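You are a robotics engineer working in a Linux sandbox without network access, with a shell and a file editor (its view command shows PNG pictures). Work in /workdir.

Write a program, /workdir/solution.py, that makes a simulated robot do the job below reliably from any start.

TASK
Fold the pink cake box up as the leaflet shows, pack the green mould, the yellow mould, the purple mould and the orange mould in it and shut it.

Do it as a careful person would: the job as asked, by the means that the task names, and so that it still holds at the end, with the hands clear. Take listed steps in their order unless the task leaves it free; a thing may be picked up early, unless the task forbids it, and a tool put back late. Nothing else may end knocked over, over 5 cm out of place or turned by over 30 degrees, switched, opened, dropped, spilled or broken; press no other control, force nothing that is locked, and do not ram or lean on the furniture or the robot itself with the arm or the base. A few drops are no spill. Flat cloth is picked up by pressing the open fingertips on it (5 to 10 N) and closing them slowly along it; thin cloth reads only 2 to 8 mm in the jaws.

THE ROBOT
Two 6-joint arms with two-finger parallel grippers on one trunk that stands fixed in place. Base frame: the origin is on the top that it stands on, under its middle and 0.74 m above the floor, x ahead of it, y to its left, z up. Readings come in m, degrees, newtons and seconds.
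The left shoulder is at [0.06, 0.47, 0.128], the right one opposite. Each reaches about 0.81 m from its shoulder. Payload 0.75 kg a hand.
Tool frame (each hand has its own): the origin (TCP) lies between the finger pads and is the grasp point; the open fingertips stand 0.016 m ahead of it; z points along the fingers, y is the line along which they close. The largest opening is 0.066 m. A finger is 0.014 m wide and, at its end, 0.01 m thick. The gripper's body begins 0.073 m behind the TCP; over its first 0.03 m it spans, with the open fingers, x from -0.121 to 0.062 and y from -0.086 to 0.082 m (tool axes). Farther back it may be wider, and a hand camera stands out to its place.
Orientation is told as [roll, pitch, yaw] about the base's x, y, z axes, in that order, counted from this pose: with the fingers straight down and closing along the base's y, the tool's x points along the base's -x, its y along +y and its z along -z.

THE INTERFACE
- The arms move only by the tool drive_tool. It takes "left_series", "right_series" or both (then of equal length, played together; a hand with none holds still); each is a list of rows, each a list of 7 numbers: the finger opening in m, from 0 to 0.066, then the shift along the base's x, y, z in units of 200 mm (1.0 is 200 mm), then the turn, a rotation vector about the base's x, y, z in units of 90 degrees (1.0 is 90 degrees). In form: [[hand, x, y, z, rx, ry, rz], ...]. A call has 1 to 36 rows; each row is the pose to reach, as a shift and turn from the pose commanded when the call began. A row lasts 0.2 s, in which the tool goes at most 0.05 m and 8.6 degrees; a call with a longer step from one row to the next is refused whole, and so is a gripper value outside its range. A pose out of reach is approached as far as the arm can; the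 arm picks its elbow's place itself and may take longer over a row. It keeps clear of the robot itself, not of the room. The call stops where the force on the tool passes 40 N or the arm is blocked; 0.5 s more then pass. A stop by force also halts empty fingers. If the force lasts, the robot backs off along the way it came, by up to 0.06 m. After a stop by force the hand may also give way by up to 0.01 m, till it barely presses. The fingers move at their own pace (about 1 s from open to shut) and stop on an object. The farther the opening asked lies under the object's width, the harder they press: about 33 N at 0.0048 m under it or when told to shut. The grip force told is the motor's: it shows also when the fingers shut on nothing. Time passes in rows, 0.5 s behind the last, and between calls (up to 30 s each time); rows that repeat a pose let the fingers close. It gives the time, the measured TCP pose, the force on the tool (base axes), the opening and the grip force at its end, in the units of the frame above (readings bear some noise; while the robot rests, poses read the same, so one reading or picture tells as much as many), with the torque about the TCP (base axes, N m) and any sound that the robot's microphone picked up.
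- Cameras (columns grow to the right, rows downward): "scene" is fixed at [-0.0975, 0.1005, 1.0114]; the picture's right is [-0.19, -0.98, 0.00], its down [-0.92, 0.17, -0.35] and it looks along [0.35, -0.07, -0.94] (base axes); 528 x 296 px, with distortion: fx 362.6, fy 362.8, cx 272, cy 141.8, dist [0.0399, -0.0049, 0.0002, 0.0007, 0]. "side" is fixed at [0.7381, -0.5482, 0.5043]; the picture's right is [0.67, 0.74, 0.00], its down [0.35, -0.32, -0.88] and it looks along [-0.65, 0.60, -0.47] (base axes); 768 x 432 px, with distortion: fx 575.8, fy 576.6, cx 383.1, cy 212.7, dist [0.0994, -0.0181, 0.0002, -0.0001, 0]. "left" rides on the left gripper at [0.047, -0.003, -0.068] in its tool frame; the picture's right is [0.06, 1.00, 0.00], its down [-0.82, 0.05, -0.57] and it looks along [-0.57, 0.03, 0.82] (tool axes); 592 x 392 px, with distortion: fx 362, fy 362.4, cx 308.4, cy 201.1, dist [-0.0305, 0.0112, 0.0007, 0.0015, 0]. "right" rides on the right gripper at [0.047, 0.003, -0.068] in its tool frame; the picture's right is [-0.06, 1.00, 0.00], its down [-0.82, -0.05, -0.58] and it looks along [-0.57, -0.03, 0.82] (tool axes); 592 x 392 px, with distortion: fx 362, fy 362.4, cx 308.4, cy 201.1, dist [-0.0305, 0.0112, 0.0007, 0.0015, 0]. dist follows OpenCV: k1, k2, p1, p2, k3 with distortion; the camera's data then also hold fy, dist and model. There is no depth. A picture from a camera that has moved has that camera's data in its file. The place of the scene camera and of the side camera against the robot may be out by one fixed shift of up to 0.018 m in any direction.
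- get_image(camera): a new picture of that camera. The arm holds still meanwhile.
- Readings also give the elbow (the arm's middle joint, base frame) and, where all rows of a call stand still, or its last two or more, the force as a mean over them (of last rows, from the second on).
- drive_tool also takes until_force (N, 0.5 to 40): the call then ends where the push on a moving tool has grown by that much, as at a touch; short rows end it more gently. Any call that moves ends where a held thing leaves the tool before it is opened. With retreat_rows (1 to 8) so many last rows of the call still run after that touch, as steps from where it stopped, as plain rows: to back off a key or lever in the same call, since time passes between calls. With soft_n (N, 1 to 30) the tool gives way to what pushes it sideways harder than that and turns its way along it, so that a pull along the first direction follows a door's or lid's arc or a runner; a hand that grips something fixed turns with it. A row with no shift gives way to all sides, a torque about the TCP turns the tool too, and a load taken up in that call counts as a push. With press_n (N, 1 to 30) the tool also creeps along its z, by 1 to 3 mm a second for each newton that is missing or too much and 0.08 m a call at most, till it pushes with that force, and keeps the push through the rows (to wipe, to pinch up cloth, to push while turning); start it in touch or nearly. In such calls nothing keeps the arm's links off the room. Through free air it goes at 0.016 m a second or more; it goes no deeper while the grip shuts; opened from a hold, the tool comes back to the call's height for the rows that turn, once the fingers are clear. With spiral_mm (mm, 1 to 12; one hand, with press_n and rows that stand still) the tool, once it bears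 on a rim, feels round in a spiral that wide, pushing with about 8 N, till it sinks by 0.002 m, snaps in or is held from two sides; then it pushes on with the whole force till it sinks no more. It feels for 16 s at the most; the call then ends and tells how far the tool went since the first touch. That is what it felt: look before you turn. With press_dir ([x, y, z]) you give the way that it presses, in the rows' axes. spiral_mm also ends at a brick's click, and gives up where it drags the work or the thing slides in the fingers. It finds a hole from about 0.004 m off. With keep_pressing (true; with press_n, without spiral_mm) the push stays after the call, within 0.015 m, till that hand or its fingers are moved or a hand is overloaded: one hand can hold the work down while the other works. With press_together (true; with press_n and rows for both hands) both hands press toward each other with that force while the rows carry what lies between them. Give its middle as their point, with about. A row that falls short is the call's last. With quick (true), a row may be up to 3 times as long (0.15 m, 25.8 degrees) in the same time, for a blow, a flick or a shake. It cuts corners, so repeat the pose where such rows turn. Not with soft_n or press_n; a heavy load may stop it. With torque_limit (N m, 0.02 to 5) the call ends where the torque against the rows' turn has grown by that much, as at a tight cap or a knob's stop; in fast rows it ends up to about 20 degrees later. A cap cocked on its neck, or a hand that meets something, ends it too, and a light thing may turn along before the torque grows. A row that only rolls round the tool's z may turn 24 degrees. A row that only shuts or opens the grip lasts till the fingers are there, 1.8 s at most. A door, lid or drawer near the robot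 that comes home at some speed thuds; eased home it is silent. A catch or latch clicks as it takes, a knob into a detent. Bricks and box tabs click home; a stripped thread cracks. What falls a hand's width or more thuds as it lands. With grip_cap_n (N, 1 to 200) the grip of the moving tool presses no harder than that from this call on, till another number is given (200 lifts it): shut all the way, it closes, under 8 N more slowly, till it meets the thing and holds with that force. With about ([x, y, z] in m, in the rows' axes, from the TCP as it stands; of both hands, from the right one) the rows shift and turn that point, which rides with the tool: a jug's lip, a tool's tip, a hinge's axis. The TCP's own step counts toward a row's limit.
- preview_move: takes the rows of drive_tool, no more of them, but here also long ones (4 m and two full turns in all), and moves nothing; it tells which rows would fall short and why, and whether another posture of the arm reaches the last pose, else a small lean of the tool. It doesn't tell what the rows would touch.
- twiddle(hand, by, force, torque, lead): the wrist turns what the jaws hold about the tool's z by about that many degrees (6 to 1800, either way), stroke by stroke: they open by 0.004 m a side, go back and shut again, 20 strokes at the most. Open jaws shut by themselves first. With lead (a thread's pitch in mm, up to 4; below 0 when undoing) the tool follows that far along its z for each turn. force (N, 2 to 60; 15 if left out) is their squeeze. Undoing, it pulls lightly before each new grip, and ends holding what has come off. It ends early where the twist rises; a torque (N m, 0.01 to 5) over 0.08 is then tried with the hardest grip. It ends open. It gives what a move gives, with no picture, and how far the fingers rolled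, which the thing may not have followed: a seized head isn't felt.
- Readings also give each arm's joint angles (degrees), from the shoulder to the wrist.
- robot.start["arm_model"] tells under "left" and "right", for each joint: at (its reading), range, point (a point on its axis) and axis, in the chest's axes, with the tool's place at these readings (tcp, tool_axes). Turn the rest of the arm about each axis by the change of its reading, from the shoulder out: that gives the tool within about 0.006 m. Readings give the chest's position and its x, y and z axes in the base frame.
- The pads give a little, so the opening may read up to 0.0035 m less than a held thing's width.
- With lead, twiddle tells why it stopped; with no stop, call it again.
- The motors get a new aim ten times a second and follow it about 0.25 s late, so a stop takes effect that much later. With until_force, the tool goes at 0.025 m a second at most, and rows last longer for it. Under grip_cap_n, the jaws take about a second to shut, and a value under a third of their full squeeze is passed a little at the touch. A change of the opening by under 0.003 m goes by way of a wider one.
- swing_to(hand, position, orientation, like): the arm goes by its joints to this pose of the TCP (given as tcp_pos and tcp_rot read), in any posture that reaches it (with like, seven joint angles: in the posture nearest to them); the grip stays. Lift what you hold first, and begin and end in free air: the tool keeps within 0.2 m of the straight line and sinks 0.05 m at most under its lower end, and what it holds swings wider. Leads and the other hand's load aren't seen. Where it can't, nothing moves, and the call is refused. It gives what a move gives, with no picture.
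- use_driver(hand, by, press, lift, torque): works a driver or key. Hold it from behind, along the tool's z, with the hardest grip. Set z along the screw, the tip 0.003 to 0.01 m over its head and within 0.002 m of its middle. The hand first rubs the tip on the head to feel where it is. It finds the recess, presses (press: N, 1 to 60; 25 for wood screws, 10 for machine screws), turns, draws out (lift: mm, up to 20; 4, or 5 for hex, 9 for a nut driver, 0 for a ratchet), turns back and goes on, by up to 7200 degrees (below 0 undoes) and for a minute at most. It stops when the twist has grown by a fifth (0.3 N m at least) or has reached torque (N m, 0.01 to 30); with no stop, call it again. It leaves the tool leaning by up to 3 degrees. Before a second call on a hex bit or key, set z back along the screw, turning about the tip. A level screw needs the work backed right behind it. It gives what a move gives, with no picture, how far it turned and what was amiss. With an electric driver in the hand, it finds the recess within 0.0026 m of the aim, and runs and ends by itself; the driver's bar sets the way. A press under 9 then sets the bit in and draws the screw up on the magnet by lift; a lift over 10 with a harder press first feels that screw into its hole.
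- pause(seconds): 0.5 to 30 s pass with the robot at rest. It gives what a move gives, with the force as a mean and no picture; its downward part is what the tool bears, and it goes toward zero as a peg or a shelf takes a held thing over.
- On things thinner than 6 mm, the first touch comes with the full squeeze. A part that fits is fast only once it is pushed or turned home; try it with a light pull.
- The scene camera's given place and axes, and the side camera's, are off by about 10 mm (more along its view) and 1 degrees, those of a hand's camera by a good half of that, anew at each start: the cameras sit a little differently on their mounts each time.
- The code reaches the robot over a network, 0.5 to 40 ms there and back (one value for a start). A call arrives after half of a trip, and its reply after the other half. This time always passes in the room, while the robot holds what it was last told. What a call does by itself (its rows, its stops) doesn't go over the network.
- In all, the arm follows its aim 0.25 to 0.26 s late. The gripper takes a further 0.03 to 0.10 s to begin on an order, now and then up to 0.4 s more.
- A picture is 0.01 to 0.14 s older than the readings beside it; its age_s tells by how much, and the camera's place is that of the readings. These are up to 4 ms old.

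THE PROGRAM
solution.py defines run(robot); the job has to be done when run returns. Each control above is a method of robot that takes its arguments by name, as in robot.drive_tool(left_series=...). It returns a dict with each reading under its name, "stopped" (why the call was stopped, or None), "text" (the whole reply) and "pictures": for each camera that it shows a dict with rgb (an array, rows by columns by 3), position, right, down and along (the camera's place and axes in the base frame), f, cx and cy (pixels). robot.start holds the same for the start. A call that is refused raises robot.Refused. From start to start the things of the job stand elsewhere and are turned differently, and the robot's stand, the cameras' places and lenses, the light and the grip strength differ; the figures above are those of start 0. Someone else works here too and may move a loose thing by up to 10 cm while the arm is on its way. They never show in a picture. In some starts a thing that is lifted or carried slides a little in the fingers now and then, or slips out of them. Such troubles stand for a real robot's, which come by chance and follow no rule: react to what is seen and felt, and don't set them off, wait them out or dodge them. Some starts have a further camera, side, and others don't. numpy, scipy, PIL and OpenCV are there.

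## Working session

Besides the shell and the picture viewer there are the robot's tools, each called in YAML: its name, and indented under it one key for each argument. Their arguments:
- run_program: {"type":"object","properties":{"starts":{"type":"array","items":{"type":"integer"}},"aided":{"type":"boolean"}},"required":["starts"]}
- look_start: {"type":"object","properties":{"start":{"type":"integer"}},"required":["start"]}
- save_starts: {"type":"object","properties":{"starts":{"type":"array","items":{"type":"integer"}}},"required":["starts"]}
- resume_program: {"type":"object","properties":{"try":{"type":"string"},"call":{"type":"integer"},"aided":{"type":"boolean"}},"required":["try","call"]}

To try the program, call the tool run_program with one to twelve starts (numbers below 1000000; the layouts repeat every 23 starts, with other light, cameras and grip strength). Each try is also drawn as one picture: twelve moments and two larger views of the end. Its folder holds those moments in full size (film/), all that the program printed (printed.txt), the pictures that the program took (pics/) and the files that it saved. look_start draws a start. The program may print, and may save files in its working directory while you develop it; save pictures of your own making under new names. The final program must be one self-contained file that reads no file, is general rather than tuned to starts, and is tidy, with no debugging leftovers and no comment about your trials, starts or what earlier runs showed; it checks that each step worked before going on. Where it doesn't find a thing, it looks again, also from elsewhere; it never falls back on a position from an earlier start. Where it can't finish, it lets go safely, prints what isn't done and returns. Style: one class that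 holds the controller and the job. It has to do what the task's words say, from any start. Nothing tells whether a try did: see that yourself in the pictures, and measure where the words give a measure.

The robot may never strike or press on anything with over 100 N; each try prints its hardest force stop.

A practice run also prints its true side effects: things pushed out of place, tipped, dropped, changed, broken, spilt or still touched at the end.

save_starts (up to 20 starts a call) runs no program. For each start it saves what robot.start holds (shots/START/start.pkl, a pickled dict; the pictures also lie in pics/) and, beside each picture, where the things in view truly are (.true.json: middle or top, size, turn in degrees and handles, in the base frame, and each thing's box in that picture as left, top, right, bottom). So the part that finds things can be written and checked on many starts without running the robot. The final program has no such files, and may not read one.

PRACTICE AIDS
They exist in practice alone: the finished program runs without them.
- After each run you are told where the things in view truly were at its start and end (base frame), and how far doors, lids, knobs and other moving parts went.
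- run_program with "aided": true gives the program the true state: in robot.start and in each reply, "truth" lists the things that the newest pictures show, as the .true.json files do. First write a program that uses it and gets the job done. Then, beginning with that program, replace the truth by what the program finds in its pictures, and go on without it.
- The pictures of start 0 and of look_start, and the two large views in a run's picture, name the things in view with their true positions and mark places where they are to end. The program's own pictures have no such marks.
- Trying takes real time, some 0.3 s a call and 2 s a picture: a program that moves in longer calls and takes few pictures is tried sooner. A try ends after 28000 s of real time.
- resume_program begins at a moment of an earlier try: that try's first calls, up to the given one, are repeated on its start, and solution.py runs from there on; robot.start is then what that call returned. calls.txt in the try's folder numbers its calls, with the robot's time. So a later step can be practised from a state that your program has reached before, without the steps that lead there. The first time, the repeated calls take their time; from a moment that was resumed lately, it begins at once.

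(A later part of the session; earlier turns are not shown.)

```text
start 8: the program ran to its end; ended at 1042 s after 418 calls; force stops 0; side effects: none; picture: runs/075_start8/film.png
truly, at the start (base frame, m): pink cake box middle [0.189, -0.118, 0.002], turned 89.0 degrees; mould middle [0.048, 0.302, 0.02], turned -117.0 degrees; pink cake box inside top [0.185, -0.118, 0.003], turned 89.0 degrees; mould middle [0.01, 0.227, 0.02], turned -110.0 degrees; mould middle [0.123, 0.264, 0.02], turned -103.0 degrees; mould middle [0.085, 0.189, 0.02], turned -96.0 degrees; pink cake box left front ear middle [0.267, -0.248, 0.002], turned to -0.0 degrees (shut 90.0, open 0.0); pink cake box left inner wall middle [0.185, -0.317, 0.002], turned to 0.0 degrees (shut 90.0, open 0.0); pink cake box left wall top middle [0.186, -0.286, 0.002], turned to 0.0 degrees (shut 90.0, open 0.0); pink cake box left outer wall middle [0.186, -0.254, 0.002], turned to -0.0 degrees (shut 90.0, open 0.0); small white board middle [0.067, 0.245, 0.005], turned -117.0 degrees; pink cake box left back ear middle [0.106, -0.245, 0.002], turned to 0.0 degrees (shut 90.0, open 0.0); pink cake box front wall middle [0.271, -0.119, 0.002], turned to -0.0 degrees (shut 90.0, open 0.0); pink cake box right inner wall middle [0.192, 0.081, 0.002], turned to 0.0 degrees (shut 90.0, open 0.0)
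truly, at the end (base frame, m): pink cake box middle [0.254, 0.029, 0.002], turned 90.0 degrees; mould middle [0.237, -0.035, 0.013], turned -23.0 degrees; pink cake box inside top [0.25, 0.029, 0.003], turned 90.0 degrees; mould middle [0.244, 0.009, 0.013], turned -15.0 degrees; mould middle [0.242, 0.053, 0.013], turned -103.0 degrees; mould middle [0.241, 0.1, 0.013], turned 176.0 degrees; pink cake box right wall top middle [0.254, 0.135, 0.058], turned to 82.1 degrees (shut 90.0, open 0.0); pink cake box right front ear middle [0.285, 0.135, 0.029], turned to 89.5 degrees (shut 90.0, open 0.0); pink cake box right outer wall middle [0.254, 0.138, 0.03], turned to 89.5 degrees (shut 90.0, open 0.0); pink cake box right lid wing middle [0.256, 0.126, 0.04], turned to 89.8 degrees (shut 90.0, open 0.0); pink cake box right inner wall middle [0.254, 0.131, 0.031], turned to 97.1 degrees (shut 90.0, open 0.0); pink cake box right back ear middle [0.224, 0.134, 0.028], turned to 89.5 degrees (shut 90.0, open 0.0); pink cake box left wall top middle [0.255, -0.076, 0.058], turned to 86.6 degrees (shut 90.0, open 0.0); small white board middle [0.067, 0.244, 0.005], turned -117.0 degrees; pink cake box left front ear middle [0.286, -0.076, 0.029], turned to 89.5 degrees (shut 90.0, open 0.0); pink cake box left outer wall middle [0.255, -0.079, 0.03], turned to 89.5 degrees (shut 90.0, open 0.0)
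truly, parts that move: pink cake box left front ear turns from 90 (shut) to 0 (open) degrees: -0 at the start, -26 to 158.8 on the way, 89.5 at the end; pink cake box left inner wall turns from 90 (shut) to 0 (open) degrees: 0 at the start, 0 to 110.3 on the way, 92.7 at the end; pink cake box left wall top turns from 90 (shut) to 0 (open) degrees: 0 at the start, 0 to 99 on the way, 86.6 at the end; pink cake box left outer wall turns from 90 (shut) to 0 (open) degrees: -0 at the start, -0 to 90.9 on the way, 89.5 at the end; pink cake box left back ear turns from 90 (shut) to 0 (open) degrees: 0 at the start, -38.2 to 144.4 on the way, 89.5 at the end; pink cake box front wall turns from 90 (shut) to 0 (open) degrees: -0 at the start, -0 to 147.2 on the way, 87.8 at the end; pink cake box right inner wall turns from 90 (shut) to 0 (open) degrees: 0 at the start, 0 to 111.3 on the way, 97.1 at the end; pink cake box left lid wing turns from 90 (shut) to 0 (open) degrees: 0 at the start, 0 to 158.5 on the way, 89.8 at the end
The box is packed and shut.;

start 35: the program ran to its end; ended at 1077 s after 429 calls; force stops 0; side effects: none; picture: runs/075_start35/film.png
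truly, at the start (base frame, m): pink cake box middle [0.156, -0.022, 0.002], turned 106.0 degrees; mould middle [0.108, 0.334, 0.021], turned 173.0 degrees; pink cake box inside top [0.152, -0.023, 0.003], turned 106.0 degrees; mould middle [0.024, 0.344, 0.021], turned -180.0 degrees; mould middle [0.098, 0.251, 0.021], turned -173.0 degrees; mould middle [0.014, 0.261, 0.021], turned -166.0 degrees; pink cake box left inner wall middle [0.209, -0.214, 0.002], turned to -0.0 degrees (shut 90.0, open 0.0); pink cake box right front ear middle [0.199, 0.123, 0.002], turned to -0.0 degrees (shut 90.0, open 0.0); small white board middle [0.061, 0.298, 0.006], turned 173.0 degrees; pink cake box left wall top middle [0.201, -0.184, 0.002], turned to -0.0 degrees (shut 90.0, open 0.0); pink cake box right inner wall middle [0.102, 0.169, 0.002], turned to -0.0 degrees (shut 90.0, open 0.0); pink cake box right wall top middle [0.111, 0.14, 0.002], turned to -0.0 degrees (shut 90.0, open 0.0); pink cake box left front ear middle [0.268, -0.124, 0.002], turned to 0.0 degrees (shut 90.0, open 0.0); pink cake box right outer wall middle [0.119, 0.109, 0.002], turned to 0.0 degrees (shut 90.0, open 0.0); pink cake box left outer wall middle [0.192, -0.154, 0.002], turned to -0.0 degrees (shut 90.0, open 0.0)
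truly, at the end (base frame, m): pink cake box middle [0.202, 0.042, 0.002], turned 89.0 degrees; mould middle [0.185, -0.023, 0.013], turned -124.0 degrees; pink cake box inside top [0.198, 0.042, 0.003], turned 89.0 degrees; mould middle [0.19, 0.021, 0.013], turned -89.0 degrees; mould middle [0.185, 0.067, 0.013], turned -173.0 degrees; mould middle [0.187, 0.114, 0.013], turned -136.0 degrees; pink cake box right wall top middle [0.203, 0.148, 0.058], turned to 85.2 degrees (shut 90.0, open 0.0); pink cake box right front ear middle [0.235, 0.147, 0.029], turned to 89.5 degrees (shut 90.0, open 0.0); pink cake box right outer wall middle [0.204, 0.151, 0.03], turned to 89.5 degrees (shut 90.0, open 0.0); pink cake box right inner wall middle [0.203, 0.144, 0.031], turned to 94.1 degrees (shut 90.0, open 0.0); pink cake box right lid wing middle [0.204, 0.138, 0.037], turned to 93.7 degrees (shut 90.0, open 0.0); pink cake box right back ear middle [0.174, 0.148, 0.028], turned to 89.5 degrees (shut 90.0, open 0.0); small white board middle [0.06, 0.297, 0.005], turned 172.0 degrees; pink cake box left wall top middle [0.2, -0.063, 0.058], turned to 86.0 degrees (shut 90.0, open 0.0); pink cake box left front ear middle [0.231, -0.063, 0.029], turned to 89.5 degrees (shut 90.0, open 0.0); pink cake box left outer wall middle [0.2, -0.066, 0.03], turned to 89.5 degrees (shut 90.0, open 0.0)
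truly, parts that move: pink cake box left inner wall turns from 90 (shut) to 0 (open) degrees: -0 at the start, -0 to 111.7 on the way, 93.3 at the end; pink cake box right front ear turns from 90 (shut) to 0 (open) degrees: -0 at the start, -26.7 to 159.5 on the way, 89.5 at the end; pink cake box left wall top turns from 90 (shut) to 0 (open) degrees: -0 at the start, -0 to 97.7 on the way, 86 at the end; pink cake box right inner wall turns from 90 (shut) to 0 (open) degrees: -0 at the start, -0.1 to 112.5 on the way, 94.1 at the end; pink cake box right wall top turns from 90 (shut) to 0 (open) degrees: -0 at the start, -0 to 98.2 on the way, 85.2 at the end; pink cake box left front ear turns from 90 (shut) to 0 (open) degrees: 0 at the start, -26.7 to 168.1 on the way, 89.5 at the end; pink cake box right outer wall turns from 90 (shut) to 0 (open) degrees: 0 at the start, 0 to 90.6 on the way, 89.5 at the end; pink cake box left outer wall turns from 90 (shut) to 0 (open) degrees: -0 at the start, -0 to 91.1 on the way, 89.5 at the end
The box is packed and shut.;

start 32: the program ran to its end; ended at 1058 s after 419 calls; force stops 0; side effects: none; picture: runs/075_start32/film.png
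truly, at the start (base frame, m): pink cake box middle [0.29, 0.056, 0.002], turned 105.0 degrees; mould middle [0.124, 0.333, 0.021], turned -166.0 degrees; pink cake box inside top [0.287, 0.055, 0.003], turned 105.0 degrees; mould middle [0.042, 0.313, 0.021], turned -159.0 degrees; mould middle [0.143, 0.251, 0.021], turned -152.0 degrees; mould middle [0.062, 0.231, 0.021], turned -145.0 degrees; pink cake box right inner wall middle [0.239, 0.248, 0.002], turned to 0.0 degrees (shut 90.0, open 0.0); pink cake box right front ear middle [0.335, 0.201, 0.002], turned to -0.0 degrees (shut 90.0, open 0.0); pink cake box right wall top middle [0.247, 0.218, 0.002], turned to -0.0 degrees (shut 90.0, open 0.0); pink cake box right outer wall middle [0.255, 0.188, 0.002], turned to -0.0 degrees (shut 90.0, open 0.0); small white board middle [0.093, 0.282, 0.005], turned -166.0 degrees; pink cake box right back ear middle [0.179, 0.159, 0.002], turned to 0.0 degrees (shut 90.0, open 0.0); pink cake box left inner wall middle [0.342, -0.136, 0.002], turned to -0.0 degrees (shut 90.0, open 0.0); pink cake box front wall middle [0.369, 0.077, 0.002], turned to -0.0 degrees (shut 90.0, open 0.0); pink cake box left wall top middle [0.334, -0.106, 0.002], turned to -0.0 degrees (shut 90.0, open 0.0); pink cake box left outer wall middle [0.326, -0.076, 0.002], turned to -0.0 degrees (shut 90.0, open 0.0)
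truly, at the end (base frame, m): pink cake box middle [0.275, 0.024, 0.002], turned 90.0 degrees; mould middle [0.256, -0.041, 0.013], turned -111.0 degrees; pink cake box inside top [0.271, 0.024, 0.003], turned 90.0 degrees; mould middle [0.258, 0.004, 0.013], turned -102.0 degrees; mould middle [0.256, 0.048, 0.013], turned -146.0 degrees; mould middle [0.259, 0.092, 0.013], turned -143.0 degrees; pink cake box right wall top middle [0.274, 0.129, 0.058], turned to 85.1 degrees (shut 90.0, open 0.0); pink cake box right front ear middle [0.306, 0.129, 0.029], turned to 89.5 degrees (shut 90.0, open 0.0); pink cake box right outer wall middle [0.274, 0.132, 0.03], turned to 89.5 degrees (shut 90.0, open 0.0); pink cake box right inner wall middle [0.274, 0.125, 0.031], turned to 94.6 degrees (shut 90.0, open 0.0); small white board middle [0.092, 0.282, 0.005], turned -167.0 degrees; pink cake box right lid wing middle [0.274, 0.12, 0.035], turned to 91.3 degrees (shut 90.0, open 0.0); pink cake box right back ear middle [0.245, 0.129, 0.028], turned to 89.5 degrees (shut 90.0, open 0.0); pink cake box left wall top middle [0.275, -0.081, 0.058], turned to 86.0 degrees (shut 90.0, open 0.0); pink cake box left outer wall middle [0.275, -0.085, 0.03], turned to 89.5 degrees (shut 90.0, open 0.0); pink cake box left front ear middle [0.306, -0.081, 0.029], turned to 89.5 degrees (shut 90.0, open 0.0)
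truly, parts that move: pink cake box right inner wall turns from 90 (shut) to 0 (open) degrees: 0 at the start, 0 to 111.9 on the way, 94.6 at the end; pink cake box right front ear turns from 90 (shut) to 0 (open) degrees: -0 at the start, -27.8 to 154.6 on the way, 89.5 at the end; pink cake box right wall top turns from 90 (shut) to 0 (open) degrees: -0 at the start, -0 to 98.7 on the way, 85.1 at the end; pink cake box right outer wall turns from 90 (shut) to 0 (open) degrees: -0 at the start, -0 to 90.5 on the way, 89.5 at the end; pink cake box right back ear turns from 90 (shut) to 0 (open) degrees: 0 at the start, -52.8 to 145.6 on the way, 89.5 at the end; pink cake box left inner wall turns from 90 (shut) to 0 (open) degrees: -0 at the start, -0 to 112.1 on the way, 93.5 at the end; pink cake box front wall turns from 90 (shut) to 0 (open) degrees: -0 at the start, -0 to 147.8 on the way, 88.4 at the end; pink cake box left wall top turns from 90 (shut) to 0 (open) degrees: -0 at the start, -0 to 98.7 on the way, 86 at the end
The box is packed and shut.;

start 0: the program ran to its end; ended at 1053 s after 422 calls; force stops 0; side effects: none; picture: runs/075_start0/film.png
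truly, at the start (base frame, m): pink cake box middle [0.222, -0.044, 0.002], turned 75.0 degrees; mould middle [0.104, 0.311, 0.02], turned -109.0 degrees; pink cake box inside top [0.218, -0.043, 0.003], turned 75.0 degrees; mould middle [0.077, 0.231, 0.02], turned -102.0 degrees; mould middle [0.184, 0.284, 0.02], turned -95.0 degrees; mould middle [0.157, 0.204, 0.02], turned -88.0 degrees; pink cake box right front ear middle [0.333, 0.059, 0.002], turned to -0.0 degrees (shut 90.0, open 0.0); pink cake box right outer wall middle [0.258, 0.088, 0.002], turned to -0.0 degrees (shut 90.0, open 0.0); pink cake box front wall middle [0.301, -0.065, 0.002], turned to -0.0 degrees (shut 90.0, open 0.0); pink cake box right wall top middle [0.266, 0.118, 0.002], turned to 0.0 degrees (shut 90.0, open 0.0); pink cake box right inner wall middle [0.274, 0.148, 0.002], turned to 0.0 degrees (shut 90.0, open 0.0); pink cake box right back ear middle [0.178, 0.101, 0.002], turned to 0.0 degrees (shut 90.0, open 0.0); pink cake box back wall middle [0.143, -0.023, 0.002], turned to -0.0 degrees (shut 90.0, open 0.0); pink cake box left front ear middle [0.267, -0.189, 0.002], turned to -0.0 degrees (shut 90.0, open 0.0); pink cake box right lid wing middle [0.095, 0.111, 0.002], turned to 0.0 degrees (shut 90.0, open 0.0); pink cake box left outer wall middle [0.187, -0.176, 0.002], turned to -0.0 degrees (shut 90.0, open 0.0)
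truly, at the end (base frame, m): pink cake box middle [0.27, 0.022, 0.002], turned 91.0 degrees; mould middle [0.252, -0.044, 0.013], turned -19.0 degrees; pink cake box inside top [0.266, 0.022, 0.003], turned 91.0 degrees; mould middle [0.251, 0.003, 0.013], turned -155.0 degrees; mould middle [0.254, 0.048, 0.013], turned -91.0 degrees; mould middle [0.254, 0.094, 0.013], turned 180.0 degrees; pink cake box right wall top middle [0.269, 0.128, 0.058], turned to 85.7 degrees (shut 90.0, open 0.0); small white board middle [0.129, 0.251, 0.005], turned -108.0 degrees; pink cake box right front ear middle [0.3, 0.128, 0.029], turned to 89.5 degrees (shut 90.0, open 0.0); pink cake box right outer wall middle [0.269, 0.131, 0.03], turned to 89.5 degrees (shut 90.0, open 0.0); pink cake box right inner wall middle [0.269, 0.124, 0.031], turned to 93.6 degrees (shut 90.0, open 0.0); pink cake box right lid wing middle [0.269, 0.119, 0.035], turned to 90.3 degrees (shut 90.0, open 0.0); pink cake box right back ear middle [0.239, 0.127, 0.028], turned to 89.5 degrees (shut 90.0, open 0.0); pink cake box left wall top middle [0.271, -0.083, 0.058], turned to 85.9 degrees (shut 90.0, open 0.0); pink cake box left outer wall middle [0.271, -0.086, 0.03], turned to 89.5 degrees (shut 90.0, open 0.0); pink cake box left front ear middle [0.302, -0.082, 0.029], turned to 89.5 degrees (shut 90.0, open 0.0)
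truly, parts that move: pink cake box right front ear turns from 90 (shut) to 0 (open) degrees: -0 at the start, -26.1 to 159 on the way, 89.5 at the end; pink cake box right outer wall turns from 90 (shut) to 0 (open) degrees: -0 at the start, -0 to 90.6 on the way, 89.5 at the end; pink cake box front wall turns from 90 (shut) to 0 (open) degrees: -0 at the start, -0 to 147.3 on the way, 88.6 at the end; pink cake box right wall top turns from 90 (shut) to 0 (open) degrees: 0 at the start, 0 to 99.2 on the way, 85.7 at the end; pink cake box right inner wall turns from 90 (shut) to 0 (open) degrees: 0 at the start, 0 to 111.8 on the way, 93.6 at the end; pink cake box right back ear turns from 90 (shut) to 0 (open) degrees: 0 at the start, -53.6 to 145.7 on the way, 89.5 at the end; pink cake box back wall turns from 90 (shut) to 0 (open) degrees: -0 at the start, -0.1 to 154.9 on the way, 91.4 at the end; pink cake box left front ear turns from 90 (shut) to 0 (open) degrees: -0 at the start, -26.1 to 155.2 on the way, 89.5 at the end
The box is packed and shut.;

start 2: the program ran to its end; ended at 1122 s after 469 calls; force stops 0; side effects: none; picture: runs/075_start2/film.png
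truly, at the start (base frame, m): pink cake box middle [0.183, -0.108, 0.002], turned 117.0 degrees; mould middle [0.136, 0.221, 0.02], turned 3.0 degrees; pink cake box inside top [0.179, -0.11, 0.003], turned 117.0 degrees; mould middle [0.22, 0.225, 0.02], turned 10.0 degrees; mould middle [0.132, 0.305, 0.02], turned 17.0 degrees; mould middle [0.215, 0.309, 0.02], turned 24.0 degrees; pink cake box front wall middle [0.256, -0.071, 0.002], turned to -0.0 degrees (shut 90.0, open 0.0); pink cake box right front ear middle [0.196, 0.043, 0.002], turned to -0.0 degrees (shut 90.0, open 0.0); pink cake box right outer wall middle [0.12, 0.013, 0.002], turned to -0.0 degrees (shut 90.0, open 0.0); pink cake box right wall top middle [0.106, 0.041, 0.002], turned to 0.0 degrees (shut 90.0, open 0.0); pink cake box left front ear middle [0.314, -0.185, 0.002], turned to -0.0 degrees (shut 90.0, open 0.0); pink cake box right inner wall middle [0.092, 0.068, 0.002], turned to 0.0 degrees (shut 90.0, open 0.0); pink cake box back wall middle [0.11, -0.146, 0.002], turned to -0.0 degrees (shut 90.0, open 0.0); pink cake box right back ear middle [0.052, -0.031, 0.002], turned to 0.0 degrees (shut 90.0, open 0.0); pink cake box left outer wall middle [0.246, -0.229, 0.002], turned to -0.0 degrees (shut 90.0, open 0.0); small white board middle [0.176, 0.265, 0.005], turned 3.0 degrees
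truly, at the end (base frame, m): pink cake box middle [0.282, 0.02, 0.002], turned 90.0 degrees; mould middle [0.252, -0.049, 0.013], turned -22.0 degrees; pink cake box inside top [0.278, 0.02, 0.003], turned 90.0 degrees; mould middle [0.26, 0.0, 0.013], turned 12.0 degrees; mould middle [0.26, 0.046, 0.013], turned 16.0 degrees; mould middle [0.253, 0.093, 0.013], turned 22.0 degrees; small white board middle [0.175, 0.265, 0.005], turned 3.0 degrees; pink cake box right wall top middle [0.281, 0.125, 0.058], turned to 85.3 degrees (shut 90.0, open 0.0); pink cake box right outer wall middle [0.281, 0.129, 0.03], turned to 89.5 degrees (shut 90.0, open 0.0); pink cake box right front ear middle [0.312, 0.125, 0.029], turned to 89.5 degrees (shut 90.0, open 0.0); pink cake box right lid wing middle [0.282, 0.117, 0.04], turned to 91.5 degrees (shut 90.0, open 0.0); pink cake box right inner wall middle [0.281, 0.122, 0.031], turned to 94.3 degrees (shut 90.0, open 0.0); pink cake box right back ear middle [0.251, 0.125, 0.028], turned to 89.5 degrees (shut 90.0, open 0.0); pink cake box left wall top middle [0.282, -0.085, 0.058], turned to 84.9 degrees (shut 90.0, open 0.0); pink cake box left outer wall middle [0.282, -0.088, 0.03], turned to 89.5 degrees (shut 90.0, open 0.0); pink cake box left front ear middle [0.314, -0.085, 0.029], turned to 89.5 degrees (shut 90.0, open 0.0)
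truly, parts that move: pink cake box front wall turns from 90 (shut) to 0 (open) degrees: -0 at the start, -0 to 147.9 on the way, 87.9 at the end; pink cake box right front ear turns from 90 (shut) to 0 (open) degrees: -0 at the start, -27.8 to 159.2 on the way, 89.5 at the end; pink cake box right outer wall turns from 90 (shut) to 0 (open) degrees: -0 at the start, -0 to 90.6 on the way, 89.5 at the end; pink cake box right wall top turns from 90 (shut) to 0 (open) degrees: 0 at the start, 0 to 98.6 on the way, 85.3 at the end; pink cake box left front ear turns from 90 (shut) to 0 (open) degrees: -0 at the start, -27.8 to 155.2 on the way, 89.5 at the end; pink cake box right inner wall turns from 90 (shut) to 0 (open) degrees: 0 at the start, 0 to 112 on the way, 94.3 at the end; pink cake box back wall turns from 90 (shut) to 0 (open) degrees: -0 at the start, -0.1 to 155.2 on the way, 91.4 at the end; pink cake box right back ear turns from 90 (shut) to 0 (open) degrees: 0 at the start, -54.8 to 144.3 on the way, 89.5 at the end
The box is packed and shut.;

start 3: the program ran to its end; ended at 1300 s after 510 calls; force stops 0; side effects: none; picture: runs/075_start3/film.png
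truly, at the start (base frame, m): pink cake box middle [0.189, -0.058, 0.002], turned 99.0 degrees; mould middle [0.146, 0.341, 0.021], turned -140.0 degrees; pink cake box inside top [0.185, -0.058, 0.003], turned 99.0 degrees; mould middle [0.082, 0.287, 0.021], turned -133.0 degrees; mould middle [0.2, 0.277, 0.021], turned -126.0 degrees; mould middle [0.136, 0.223, 0.021], turned -119.0 degrees; pink cake box left inner wall middle [0.218, -0.254, 0.002], turned to -0.0 degrees (shut 90.0, open 0.0); pink cake box left wall top middle [0.214, -0.224, 0.002], turned to -0.0 degrees (shut 90.0, open 0.0); small white board middle [0.141, 0.282, 0.005], turned -140.0 degrees; pink cake box left front ear middle [0.288, -0.173, 0.002], turned to -0.0 degrees (shut 90.0, open 0.0); pink cake box left outer wall middle [0.209, -0.193, 0.002], turned to -0.0 degrees (shut 90.0, open 0.0); pink cake box left back ear middle [0.128, -0.197, 0.002], turned to 0.0 degrees (shut 90.0, open 0.0); pink cake box right inner wall middle [0.159, 0.139, 0.002], turned to -0.0 degrees (shut 90.0, open 0.0); pink cake box right front ear middle [0.25, 0.081, 0.002], turned to -0.0 degrees (shut 90.0, open 0.0); pink cake box right wall top middle [0.164, 0.108, 0.002], turned to -0.0 degrees (shut 90.0, open 0.0)
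truly, at the end (base frame, m): pink cake box middle [0.268, 0.022, 0.002], turned 89.0 degrees; mould middle [0.255, -0.042, 0.013], turned -109.0 degrees; pink cake box inside top [0.264, 0.022, 0.003], turned 89.0 degrees; mould middle [0.251, 0.002, 0.013], turned -47.0 degrees; mould middle [0.249, 0.046, 0.013], turned -129.0 degrees; mould middle [0.254, 0.091, 0.013], turned -122.0 degrees; small white board middle [0.141, 0.282, 0.005], turned -139.0 degrees; pink cake box right wall top middle [0.269, 0.127, 0.058], turned to 84.8 degrees (shut 90.0, open 0.0); pink cake box right front ear middle [0.3, 0.127, 0.029], turned to 89.5 degrees (shut 90.0, open 0.0); pink cake box right outer wall middle [0.269, 0.13, 0.03], turned to 89.5 degrees (shut 90.0, open 0.0); pink cake box right inner wall middle [0.269, 0.123, 0.031], turned to 94.4 degrees (shut 90.0, open 0.0); pink cake box right lid wing middle [0.269, 0.118, 0.035], turned to 93.9 degrees (shut 90.0, open 0.0); pink cake box right back ear middle [0.239, 0.127, 0.028], turned to 89.5 degrees (shut 90.0, open 0.0); pink cake box left wall top middle [0.266, -0.083, 0.058], turned to 85.6 degrees (shut 90.0, open 0.0); pink cake box left front ear middle [0.298, -0.084, 0.029], turned to 89.5 degrees (shut 90.0, open 0.0); pink cake box left outer wall middle [0.266, -0.087, 0.03], turned to 89.5 degrees (shut 90.0, open 0.0)
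truly, parts that move: pink cake box left inner wall turns from 90 (shut) to 0 (open) degrees: -0 at the start, -0 to 111.9 on the way, 93.8 at the end; pink cake box left wall top turns from 90 (shut) to 0 (open) degrees: -0 at the start, -0 to 98.8 on the way, 85.6 at the end; pink cake box left front ear turns from 90 (shut) to 0 (open) degrees: -0 at the start, -27.2 to 158.8 on the way, 89.5 at the end; pink cake box left outer wall turns from 90 (shut) to 0 (open) degrees: -0 at the start, -0 to 90.7 on the way, 89.5 at the end; pink cake box left back ear turns from 90 (shut) to 0 (open) degrees: 0 at the start, -37.8 to 146.4 on the way, 89.5 at the end; pink cake box right inner wall turns from 90 (shut) to 0 (open) degrees: -0 at the start, -0.1 to 111.5 on the way, 94.4 at the end; pink cake box right front ear turns from 90 (shut) to 0 (open) degrees: -0 at the start, -27.2 to 158.5 on the way, 89.5 at the end; pink cake box right wall top turns from 90 (shut) to 0 (open) degrees: -0 at the start, -0 to 99 on the way, 84.8 at the end
Trouble with getting the back wall folded: the front wall is not in the left hand; Trouble with getting the back wall folded: the wall is not in the left hand; The box is packed and shut.;

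start 5: the program ran to its end; ended at 1062 s after 419 calls; force stops 0; side effects: none; picture: runs/075_start5/film.png
truly, at the start (base frame, m): pink cake box middle [0.211, -0.067, 0.002], turned 57.0 degrees; mould middle [0.189, 0.268, 0.02], turned -8.0 degrees; pink cake box inside top [0.208, -0.065, 0.003], turned 57.0 degrees; mould middle [0.272, 0.255, 0.02], turned -1.0 degrees; mould middle [0.202, 0.351, 0.02], turned 5.0 degrees; mould middle [0.285, 0.338, 0.02], turned 12.0 degrees; small white board middle [0.237, 0.303, 0.005], turned -8.0 degrees; pink cake box left front ear middle [0.208, -0.219, 0.002], turned to -0.0 degrees (shut 90.0, open 0.0); pink cake box right inner wall middle [0.32, 0.099, 0.002], turned to 0.0 degrees (shut 90.0, open 0.0); pink cake box front wall middle [0.279, -0.112, 0.002], turned to -0.0 degrees (shut 90.0, open 0.0); pink cake box left inner wall middle [0.102, -0.233, 0.002], turned to 0.0 degrees (shut 90.0, open 0.0); pink cake box left wall top middle [0.119, -0.208, 0.002], turned to 0.0 degrees (shut 90.0, open 0.0); pink cake box left outer wall middle [0.136, -0.181, 0.002], turned to -0.0 degrees (shut 90.0, open 0.0); pink cake box right lid wing middle [0.139, 0.121, 0.002], turned to 0.0 degrees (shut 90.0, open 0.0); pink cake box right wall top middle [0.303, 0.073, 0.002], turned to 0.0 degrees (shut 90.0, open 0.0); pink cake box right back ear middle [0.214, 0.084, 0.002], turned to 0.0 degrees (shut 90.0, open 0.0)
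truly, at the end (base frame, m): pink cake box middle [0.285, 0.019, 0.002], turned 89.0 degrees; mould middle [0.261, -0.044, 0.013], turned -9.0 degrees; pink cake box inside top [0.281, 0.019, 0.003], turned 89.0 degrees; mould middle [0.267, 0.0, 0.013], turned -5.0 degrees; mould middle [0.269, 0.044, 0.013], turned 61.0 degrees; mould middle [0.27, 0.089, 0.013], turned 14.0 degrees; small white board middle [0.237, 0.303, 0.005], turned -8.0 degrees; pink cake box right wall top middle [0.287, 0.125, 0.058], turned to 86.8 degrees (shut 90.0, open 0.0); pink cake box right outer wall middle [0.287, 0.128, 0.03], turned to 89.5 degrees (shut 90.0, open 0.0); pink cake box right front ear middle [0.319, 0.124, 0.029], turned to 89.4 degrees (shut 90.0, open 0.0); pink cake box right inner wall middle [0.287, 0.121, 0.03], turned to 92.5 degrees (shut 90.0, open 0.0); pink cake box right lid wing middle [0.288, 0.115, 0.038], turned to 92.7 degrees (shut 90.0, open 0.0); pink cake box right back ear middle [0.258, 0.125, 0.028], turned to 89.5 degrees (shut 90.0, open 0.0); pink cake box left wall top middle [0.282, -0.086, 0.058], turned to 86.7 degrees (shut 90.0, open 0.0); pink cake box left front ear middle [0.314, -0.086, 0.029], turned to 89.5 degrees (shut 90.0, open 0.0); pink cake box left outer wall middle [0.282, -0.089, 0.03], turned to 89.5 degrees (shut 90.0, open 0.0)
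truly, parts that move: pink cake box left front ear turns from 90 (shut) to 0 (open) degrees: -0 at the start, -25.4 to 160 on the way, 89.5 at the end; pink cake box right inner wall turns from 90 (shut) to 0 (open) degrees: 0 at the start, 0 to 111.1 on the way, 92.5 at the end; pink cake box front wall turns from 90 (shut) to 0 (open) degrees: -0 at the start, -0 to 147.1 on the way, 88 at the end; pink cake box left inner wall turns from 90 (shut) to 0 (open) degrees: 0 at the start, 0 to 111 on the way, 92.6 at the end; pink cake box left wall top turns from 90 (shut) to 0 (open) degrees: 0 at the start, 0 to 98.8 on the way, 86.7 at the end; pink cake box left outer wall turns from 90 (shut) to 0 (open) degrees: -0 at the start, -0 to 90.8 on the way, 89.5 at the end; pink cake box right lid wing turns from 90 (shut) to 0 (open) degrees: 0 at the start, 0 to 156.5 on the way, 92.7 at the end; pink cake box right wall top turns from 90 (shut) to 0 (open) degrees: 0 at the start, 0 to 98.9 on the way, 86.8 at the end
The box is packed and shut.;

start 1: the program ran to its end; ended at 1061 s after 418 calls; force stops 0; side effects: none; picture: runs/075_start1/film.png
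truly, at the start (base frame, m): pink cake box middle [0.217, -0.036, 0.002], turned 126.0 degrees; mould middle [0.157, 0.227, 0.02], turned 42.0 degrees; pink cake box inside top [0.214, -0.039, 0.003], turned 126.0 degrees; mould middle [0.22, 0.282, 0.02], turned 49.0 degrees; mould middle [0.101, 0.289, 0.02], turned 56.0 degrees; mould middle [0.164, 0.345, 0.02], turned 63.0 degrees; pink cake box front wall middle [0.283, 0.011, 0.002], turned to -0.0 degrees (shut 90.0, open 0.0); pink cake box left front ear middle [0.358, -0.093, 0.002], turned to -0.0 degrees (shut 90.0, open 0.0); pink cake box right front ear middle [0.207, 0.115, 0.002], turned to -0.0 degrees (shut 90.0, open 0.0); pink cake box left outer wall middle [0.297, -0.147, 0.002], turned to -0.0 degrees (shut 90.0, open 0.0); pink cake box back wall middle [0.15, -0.085, 0.002], turned to -0.0 degrees (shut 90.0, open 0.0); pink cake box right outer wall middle [0.137, 0.074, 0.002], turned to -0.0 degrees (shut 90.0, open 0.0); pink cake box left wall top middle [0.315, -0.172, 0.002], turned to 0.0 degrees (shut 90.0, open 0.0); pink cake box right wall top middle [0.119, 0.1, 0.002], turned to 0.0 degrees (shut 90.0, open 0.0); pink cake box left back ear middle [0.227, -0.188, 0.002], turned to 0.0 degrees (shut 90.0, open 0.0); pink cake box left inner wall middle [0.333, -0.197, 0.002], turned to 0.0 degrees (shut 90.0, open 0.0)
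truly, at the end (base frame, m): pink cake box middle [0.272, 0.025, 0.002], turned 91.0 degrees; mould middle [0.254, -0.038, 0.013], turned -50.0 degrees; pink cake box inside top [0.268, 0.025, 0.003], turned 91.0 degrees; mould middle [0.257, 0.005, 0.013], turned 44.0 degrees; mould middle [0.256, 0.049, 0.013], turned 85.0 degrees; mould middle [0.256, 0.093, 0.013], turned 65.0 degrees; small white board middle [0.16, 0.284, 0.005], turned 42.0 degrees; pink cake box right wall top middle [0.271, 0.13, 0.058], turned to 85.0 degrees (shut 90.0, open 0.0); pink cake box right front ear middle [0.302, 0.131, 0.029], turned to 89.5 degrees (shut 90.0, open 0.0); pink cake box right outer wall middle [0.271, 0.134, 0.03], turned to 89.6 degrees (shut 90.0, open 0.0); pink cake box right inner wall middle [0.271, 0.127, 0.031], turned to 94.9 degrees (shut 90.0, open 0.0); pink cake box right lid wing middle [0.27, 0.121, 0.035], turned to 93.2 degrees (shut 90.0, open 0.0); pink cake box right back ear middle [0.241, 0.13, 0.028], turned to 89.5 degrees (shut 90.0, open 0.0); pink cake box left wall top middle [0.273, -0.08, 0.058], turned to 85.1 degrees (shut 90.0, open 0.0); pink cake box left front ear middle [0.304, -0.08, 0.029], turned to 89.5 degrees (shut 90.0, open 0.0); pink cake box left outer wall middle [0.273, -0.083, 0.03], turned to 89.5 degrees (shut 90.0, open 0.0)
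truly, parts that move: pink cake box front wall turns from 90 (shut) to 0 (open) degrees: -0 at the start, -0 to 147.6 on the way, 88.3 at the end; pink cake box left front ear turns from 90 (shut) to 0 (open) degrees: -0 at the start, -27.2 to 171.8 on the way, 89.5 at the end; pink cake box right front ear turns from 90 (shut) to 0 (open) degrees: -0 at the start, -27.2 to 155.2 on the way, 89.5 at the end; pink cake box left outer wall turns from 90 (shut) to 0 (open) degrees: -0 at the start, -0 to 91.1 on the way, 89.5 at the end; pink cake box back wall turns from 90 (shut) to 0 (open) degrees: -0 at the start, -0.2 to 155.5 on the way, 91.4 at the end; pink cake box right outer wall turns from 90 (shut) to 0 (open) degrees: -0 at the start, -0 to 90.6 on the way, 89.6 at the end; pink cake box left wall top turns from 90 (shut) to 0 (open) degrees: 0 at the start, 0 to 98.2 on the way, 85.1 at the end; pink cake box right wall top turns from 90 (shut) to 0 (open) degrees: 0 at the start, 0 to 98.6 on the way, 85 at the end
The box is packed and shut.;

start 14: the program ran to its end; ended at 638 s after 215 calls; force stops 1, the hardest at 40 N; side effects: none; picture: runs/075_start14/film.png
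truly, at the start (base frame, m): pink cake box middle [0.159, -0.149, 0.002], turned 53.0 degrees; mould middle [0.094, 0.223, 0.02], turned 62.0 degrees; pink cake box inside top [0.156, -0.147, 0.003], turned 53.0 degrees; mould middle [0.134, 0.297, 0.02], turned 69.0 degrees; mould middle [0.02, 0.263, 0.02], turned 76.0 degrees; mould middle [0.06, 0.337, 0.02], turned 83.0 degrees; pink cake box left front ear middle [0.146, -0.301, 0.002], turned to -0.0 degrees (shut 90.0, open 0.0); pink cake box front wall middle [0.224, -0.199, 0.002], turned to -0.0 degrees (shut 90.0, open 0.0); small white board middle [0.077, 0.28, 0.005], turned 62.0 degrees; pink cake box left outer wall middle [0.077, -0.258, 0.002], turned to -0.0 degrees (shut 90.0, open 0.0); pink cake box left wall top middle [0.058, -0.284, 0.002], turned to 0.0 degrees (shut 90.0, open 0.0); pink cake box right front ear middle [0.301, -0.095, 0.002], turned to -0.0 degrees (shut 90.0, open 0.0); pink cake box left inner wall middle [0.04, -0.308, 0.002], turned to 0.0 degrees (shut 90.0, open 0.0)
truly, at the end (base frame, m): pink cake box middle [0.166, -0.089, 0.002], turned -174.0 degrees; mould middle [0.094, 0.223, 0.02], turned 62.0 degrees; pink cake box inside top [0.167, -0.093, 0.003], turned -174.0 degrees; mould middle [0.134, 0.297, 0.02], turned 69.0 degrees; mould middle [0.02, 0.263, 0.02], turned 76.0 degrees; mould middle [0.06, 0.337, 0.02], turned 83.0 degrees; pink cake box tuck flap middle [0.178, -0.19, 0.18], turned to -11.8 degrees (shut 90.0, open 0.0); pink cake box left lid wing middle [0.292, -0.154, 0.108], turned to 0.6 degrees (shut 90.0, open 0.0); pink cake box lid middle [0.175, -0.167, 0.107], turned to -0.4 degrees (shut 90.0, open 0.0); pink cake box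 left back ear middle [0.279, -0.114, 0.033], turned to 80.8 degrees (shut 90.0, open 0.0); small white board middle [0.077, 0.28, 0.005], turned 62.0 degrees; pink cake box back wall middle [0.173, -0.149, 0.029], turned to 76.8 degrees (shut 90.0, open 0.0); pink cake box right lid wing middle [0.058, -0.18, 0.108], turned to 1.0 degrees (shut 90.0, open 0.0); pink cake box left inner wall middle [0.36, -0.067, 0.027], turned to -0.3 degrees (shut 90.0, open 0.0); pink cake box left wall top middle [0.332, -0.07, 0.014], turned to 15.3 degrees (shut 90.0, open 0.0); pink cake box left outer wall middle [0.302, -0.074, 0.007], turned to 10.8 degrees (shut 90.0, open 0.0)
truly, parts that move: pink cake box left front ear turns from 90 (shut) to 0 (open) degrees: -0 at the start, -25.2 to 156 on the way, 88.3 at the end; pink cake box front wall turns from 90 (shut) to 0 (open) degrees: -0 at the start, -0 to 147 on the way, 73.8 at the end; pink cake box left outer wall turns from 90 (shut) to 0 (open) degrees: -0 at the start, -12.7 to 90.2 on the way, 10.8 at the end; pink cake box left wall top turns from 90 (shut) to 0 (open) degrees: 0 at the start, 0 to 22.6 on the way, 15.3 at the end; pink cake box right front ear turns from 90 (shut) to 0 (open) degrees: -0 at the start, -25.2 to 158.7 on the way, 71.4 at the end; pink cake box left inner wall turns from 90 (shut) to 0 (open) degrees: 0 at the start, -28.7 to 17.6 on the way, -0.3 at the end; pink cake box left back ear turns from 90 (shut) to 0 (open) degrees: 0 at the start, -37.2 to 142.9 on the way, 80.8 at the end; pink cake box right outer wall turns from 90 (shut) to 0 (open) degrees: -0 at the start, -0 to 90.6 on the way, 34.4 at the end
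Trouble with getting the side flap- raised: stopped in row 17 (right hand): the force on the tool passed its l; Trouble with going on: the box was not recognised; Not done: the side flap- raised, the side wall- locked, the side wall+ locked, the green mould packed, the yel;
```

```bash
cd /workdir/runs; grep -h SHUT 075_start*/log.txt | sed 's/t0 / /g' | cut -c1-260; echo; tail -22 075_start14/log.txt | cut -c1-220; echo; sed -n 6,30p 075_start3/log.txt | cut -c1-220; echo; grep -n '^[a-z]' 075_start2/log.txt | tr '\n' ' '
```

```text
  SHUT -0/70 x265 e-1,-1 | 0/82 x265 e-1,-3 | 13/96 x265 e-3,-1 | 21/103 x267 e-4,-1 | 31/105 x269 e-4,-1 | 39/135 x273 e2,3 | 53/128 x271 e2,1 | 64/122 x269 e1,0 | 70/114 x270 e2,2 | 76/104 x270 e2,3 | 83/95 x270 e-4,-2 | 91/88 x270 e-4,-2
  SHUT -1/68 x268 e0,0 | -0/78 x268 e-1,0 | 11/98 x268 e-0,-1 | 21/106 x268 e-4,-1 | 31/103 x269 e-4,0 | 36/132 x274 e1,3 | 51/137 x275 e3,2 | 61/130 x274 e2,3 | 69/118 x273 e3,3 | 73/113 x273 e2,6 | 82/96 x272 e-3,-0 | 91/88 x272 e-3,-2
  SHUT -0/70 x194 e-1,0 | -0/80 x194 e-2,-0 | 11/95 x194 e-4,1 | 21/106 x197 e-3,-1 | 28/104 x198 e-3,1 | 36/138 x205 e3,4 | 49/137 x205 e3,3 | 61/130 x203 e2,2 | 67/125 x202 e1,5 | 72/117 x203 e2,7 | 84/95 x201 e-3,-2 | 91/88 x201 e-3,-1
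  SHUT -1/70 x267 e-0,1 | -0/82 x267 e-0,-1 | 11/102 x269 e-0,-3 | 19/105 x269 e-4,-1 | 26/107 x274 e-3,0 | 33/141 x283 e3,3 | 30/134 x293 e-3,2 | 31/137 x311 e-1,-1 | 20/129 x321 e-2,-1 | 13/131 x329t1 e-0,4 | 8/89 x331 e-2,7 | 8/90 x331 e-3,14
  SHUT 15/67 x269 e-1,-0 | 16/81 x269 e-0,-3 | 16/98 x268 e1,-3 | 25/103 x268 e-2,-3 | 31/110 x274 e-3,-3 | 35/135 x281 e3,2 | 48/141 x282 e2,3 | 62/140 x281 e2,0 | 67/133 x282 e1,3 | 66/123 x282 e1,10 | 82/96 x281 e-4,-1 | 91/88 x281 e-4,-1
  SHUT -1/68 x263 e-3,-2 | 0/78 x263 e-3,-2 | 9/100 x263 e-3,-2 | 19/109 x265 e-6,-2 | 29/107 x267 e-4,0 | 33/135 x272 e1,2 | 48/139 x272 e1,3 | 61/136 x272 e1,1 | 68/130 x272 e1,3 | 72/116 x269 e-0,5 | 84/95 x268 e-4,-3 | 91/88 x268 e-4,-3
  SHUT -0/69 x270 e-1,-1 | 1/78 x270 e0,-1 | 13/95 x270 e-1,-1 | 21/102 x270 e-4,-1 | 30/106 x275 e-3,-1 | 35/133 x281 e4,3 | 50/138 x279 e3,3 | 64/130 x277 e3,-1 | 68/123 x277 e1,4 | 73/114 x276 e2,5 | 83/95 x275 e-4,-2 | 91/88 x275 e-4,-2
  SHUT -1/69 x193 e-1,-1 | -1/79 x193 e-1,-1 | 13/91 x193 e-2,1 | 21/102 x194 e-4,-1 | 31/102 x195 e-5,0 | 38/138 x203 e2,2 | 49/133 x202 e2,2 | 63/134 x202 e1,1 | 68/125 x203 e2,3 | 72/117 x203 e2,6 | 82/96 x201 e-3,-0 | 91/88 x201 e-3,-2
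  SHUT -0/70 x273 e-0,-1 | 1/79 x273 e0,-2 | 12/95 x273 e-2,-1 | 21/101 x274 e-4,-0 | 24/113 x285 e-3,1 | 29/140 x291 e2,4 | 42/140 x291 e2,5 | 58/138 x289 e2,2 | 64/132 x288 e1,4 | 62/126 x288 e1,14 | 83/96 x285 e-3,-2 | 91/88 x285 e-3,-2
  SHUT -0/70 x244 e-1,0 | -0/83 x244 e-1,-2 | 10/98 x244 e-2,-1 | 20/104 x245 e-4,-1 | 28/108 x251 e-3,-1 | 34/139 x257 e1,2 | 46/138 x257 e3,3 | 60/138 x257 e2,2 | 68/131 x255 e2,3 | 70/119 x255 e2,7 | 83/96 x253 e-3,-1 | 91/88 x253 e-3,-2
  SHUT 1/71 x244 e-1,-0 | 1/79 x244 e-1,-1 | 12/96 x245 e-2,-1 | 21/101 x245 e-3,-0 | 32/105 x248 e-3,-1 | 37/147 x258 e1,2 | 49/140 x257 e2,2 | 62/136 x255 e1,0 | 67/127 x255 e1,3 | 68/120 x255 e-0,9 | 82/96 x254 e-4,-1 | 91/88 x254 e-4,-2
  SHUT -0/68 x266 e-1,-0 | 0/77 x265 e-0,-1 | 13/93 x265 e-1,-1 | 22/99 x265 e-3,-0 | 33/99 x266 e-3,0 | 46/116 x263 e5,1 | 59/115 x260 e3,1 | 70/103 x257 e4,0 | 74/101 x257 e1,2 | 79/98 x258 e0,1 | 85/94 x259 e-4,-3 | 91/88 x259 e-4,-3

  look18 0.11 t540 (234 -271 22) err[  12.7 -100.   272.1] tilt50 front=88[74] back=97[78] o-=88[21] top-=0[19]
  look19 0.11 t540 (234 -271 22) err[  12.9 -100.2  272.1] tilt50 front=88[74] back=97[78] wing-=12[1] o-=-112[21] top-=0[19]
  look20 0.09 t540 (232 -273 21) err[  11.  -102.3  271.3] tilt50 front=88[74] back=97[78] wing-=5[1] o-=88[21] top-=0[19]
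  look21 0.10 t540 (234 -271 23) err[ 13.4 -99.6 272.5] tilt50 front=88[74] back=96[78] wing-=10[1] o-=-119[21] top-=0[19]
  look22 0.09 t571 (72 -165 -22) err[-60.5 -49.3 -98.4] tilt48 front=88[74] back=89[78] wing+=1 wing-=-10[1] o-=25[39] top-=0[15]
  look23 0.13 t571 (76 -170 -22) err[-55.7 -54.5 -97.6] tilt48 front=60[74] back=87[78] tuck=2[-12] wing+=-5 o+=56 top+=16 i+=-6 fe-=84[88] wing-=-24[1] o-=22[39] top-=0[15]
  look24 0.08 t571 (71 -164 -22) err[-60.8 -48.4 -97.9] tilt48 front=88[74] back=90[78] tuck=-12 wing+=-1 o+=43 top+=31 i+=3 fe-=89 wing-=-10[1] o-=28[39] top-=0[15]
  look25 0.06 t571 (97 -100 -4) err[-35.5  16.  -79.9] tilt48 front=88[74] back=86[78] wing-=-11[1] o-=37[39] top-=0[15]
  look26 0.05 t571 (71 -122 -18) err[-61.   -6.4 -94. ] tilt48 front=88[74] back=93[78] wing-=-12[1] o-=22[39] top-=0[15]
  look27 0.10 t571 (71 -165 -23) err[-60.8 -49.5 -98.6] tilt48 front=88[74] back=89[78] wing-=-9[1] o-=25[39] top-=0[15]
  look28 0.10 t602 (105 -62 86) err[-60.7  26.5 349.5] front=88[74] back=69[77] wing+=-7 wing-=-5[1] o-=-2[11] top-=0[15]
  look29 0.19 t602 (109 -87 93) err[-56.9   2.1 356.9] front=78[74] back=79[77] tuck=-18[-12] be+=77 wing+=21 o+=72 wing-=-19[1] o-=4[11] top-=0[15]
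  look30 0.05 t602 (191 -176 -19) err[ 24.6 -86.6 244.8] front=85[74] back=85[77] tuck=-12 be+=83 wing+=4 o+=45 wing-=1 o-=-12[11] top-=0[15]
  look31 0.13 t602 (129 -77 91) err[-36.8  11.5 355.4] front=86[74] back=75 wing+=17 wing-=-11[1] o-=22[11] top-=0[15]
  look32 0.04 t602 (112 -106 50) err[-53.6 -17.4 314. ] front=88[74] back=96[77] wing+=6 wing-=4[1] o-=89[11] top-=0[15]
  look33 0.05 t602 (187 -172 -16) err[ 21.1 -82.9 248.4] front=88[74] back=86[77] o-=-3[11] top-=0[15]
  look34 0.04 t602 (178 -168 -22) err[ 11.9 -78.9 242. ] front=88[74] back=92[77] wing-=6[1] o-=-78[11] top-=0[15]
  look35 0.13 t602 (132 -78 91) err[-33.9  10.7 355. ] front=86[74] back=75 wing+=22 wing-=-7[1] o-=7[11] top-=0[15]
  look36 0.05 t602 (181 -171 -26) err[ 14.9 -81.8 238.3] front=87[74] back=90[77] wing+=3 wing-=9[1] o-=-75[11] top-=0[15]
  look37 0.14 t602 (141 -77 91) err[-25.4  11.8 355. ] front=85[74] back=75 wing+=16 wing-=-4[1] o-=10 top-=0[15]
Trouble with going on: the box was not recognised
Not done: the side flap- raised, the side wall- locked, the side wall+ locked, the green mould packed, the yellow mould packed, the purple mould packed, the orange mould packed, the tuck flap folded, the wing+ folded, th

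front_wall_folded #44
  look2 0.93 t136 (280 -133 6) err[ 2.3  0.3 -0. ]
  look3 0.95 t153 (290 -143 5) err[1.7 0.2 0.4]
  look4 0.95 t214 (286 -138 6) err[ 1.5  0.1 -0.2] front=88 fe+=-13 fe-=-13
back_wall_folded #80
    tight fold_back right (-32, -20) margin 26@1 room 12@0
Trouble with getting the back wall folded: the front wall is not in the left hand
    STOP #87 stopped in row 1 (left hand): the held thing left the tool; the commanded pose is now the  [array([ 1., -2.,  0.]), array([1., 0., 2.])]
  look5 0.93 t256 (280 -117 8) err[1.7 0.5 0. ] front=74
back_wall_folded #102
  look6 0.95 t272 (292 -143 6) err[ 2.9  0.5 -0.4]
    tight grab_front left (1, 0) margin 17@0 room 3@1
Trouble with getting the back wall folded: the wall is not in the left hand
  look7 0.92 t305 (256 -164 19) err[2.4 0.4 0.3] front=66
front_wall_folded #127
    tight drag left (1, (-30, 95), 5) margin 24@0 room 7@6
  look8 0.95 t323 (278 -147 14) err[ 1.8 -0.2 -0.4] fe-=-9
  look9 0.94 t340 (287 -147 8) err[3.3 0.  0.1]
  look10 0.92 t406 (285 -148 9) err[ 1.8  0.3 -0.4] front=88 fe+=-7[-13] fe-=-14
back_wall_folded #163
  look11 0.84 t438 (289 -139 9) err[ 1.4  3.6 -0.2] tilt3 back=38[6] lid=8[11] tuck=6[1] wing+=4[1]
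  look12 0.93 t488 (267 -146 10) err[ 1.6 -0.5  0.2] back=93 lid=1 tuck=-8[-12] fe+=-13 be+=-27 be-=-28
back_ear-_folded #194
    tight grab_front left (-1, 0) margin 17@0 room 12@1
  look13 0.88 t507 (266 -64 4) err[1.7 0.4 0.5]

1:blank_found #0 6:front_wall_folded #44 10:back_wall_folded #80 13:back_ear-_folded #111 18:front_ear-_folded #126 21:back_ear+_folded #133 27:front_ear+_folded #152 31:side_flap+_raised #159 34:side_flap-_raised #169 37:side_wall-_locked #191 43:side_wall+_locked #219 49:green_mould_packed #253 55:yellow_mould_packed #281 58:purple_mould_packed #298 61:orange_mould_packed #315 64:tuck_flap_folded #332 69:wing+_folded #349 73:wing-_folded #357 78:lid_shut #377 83:lid_shut #419 
```

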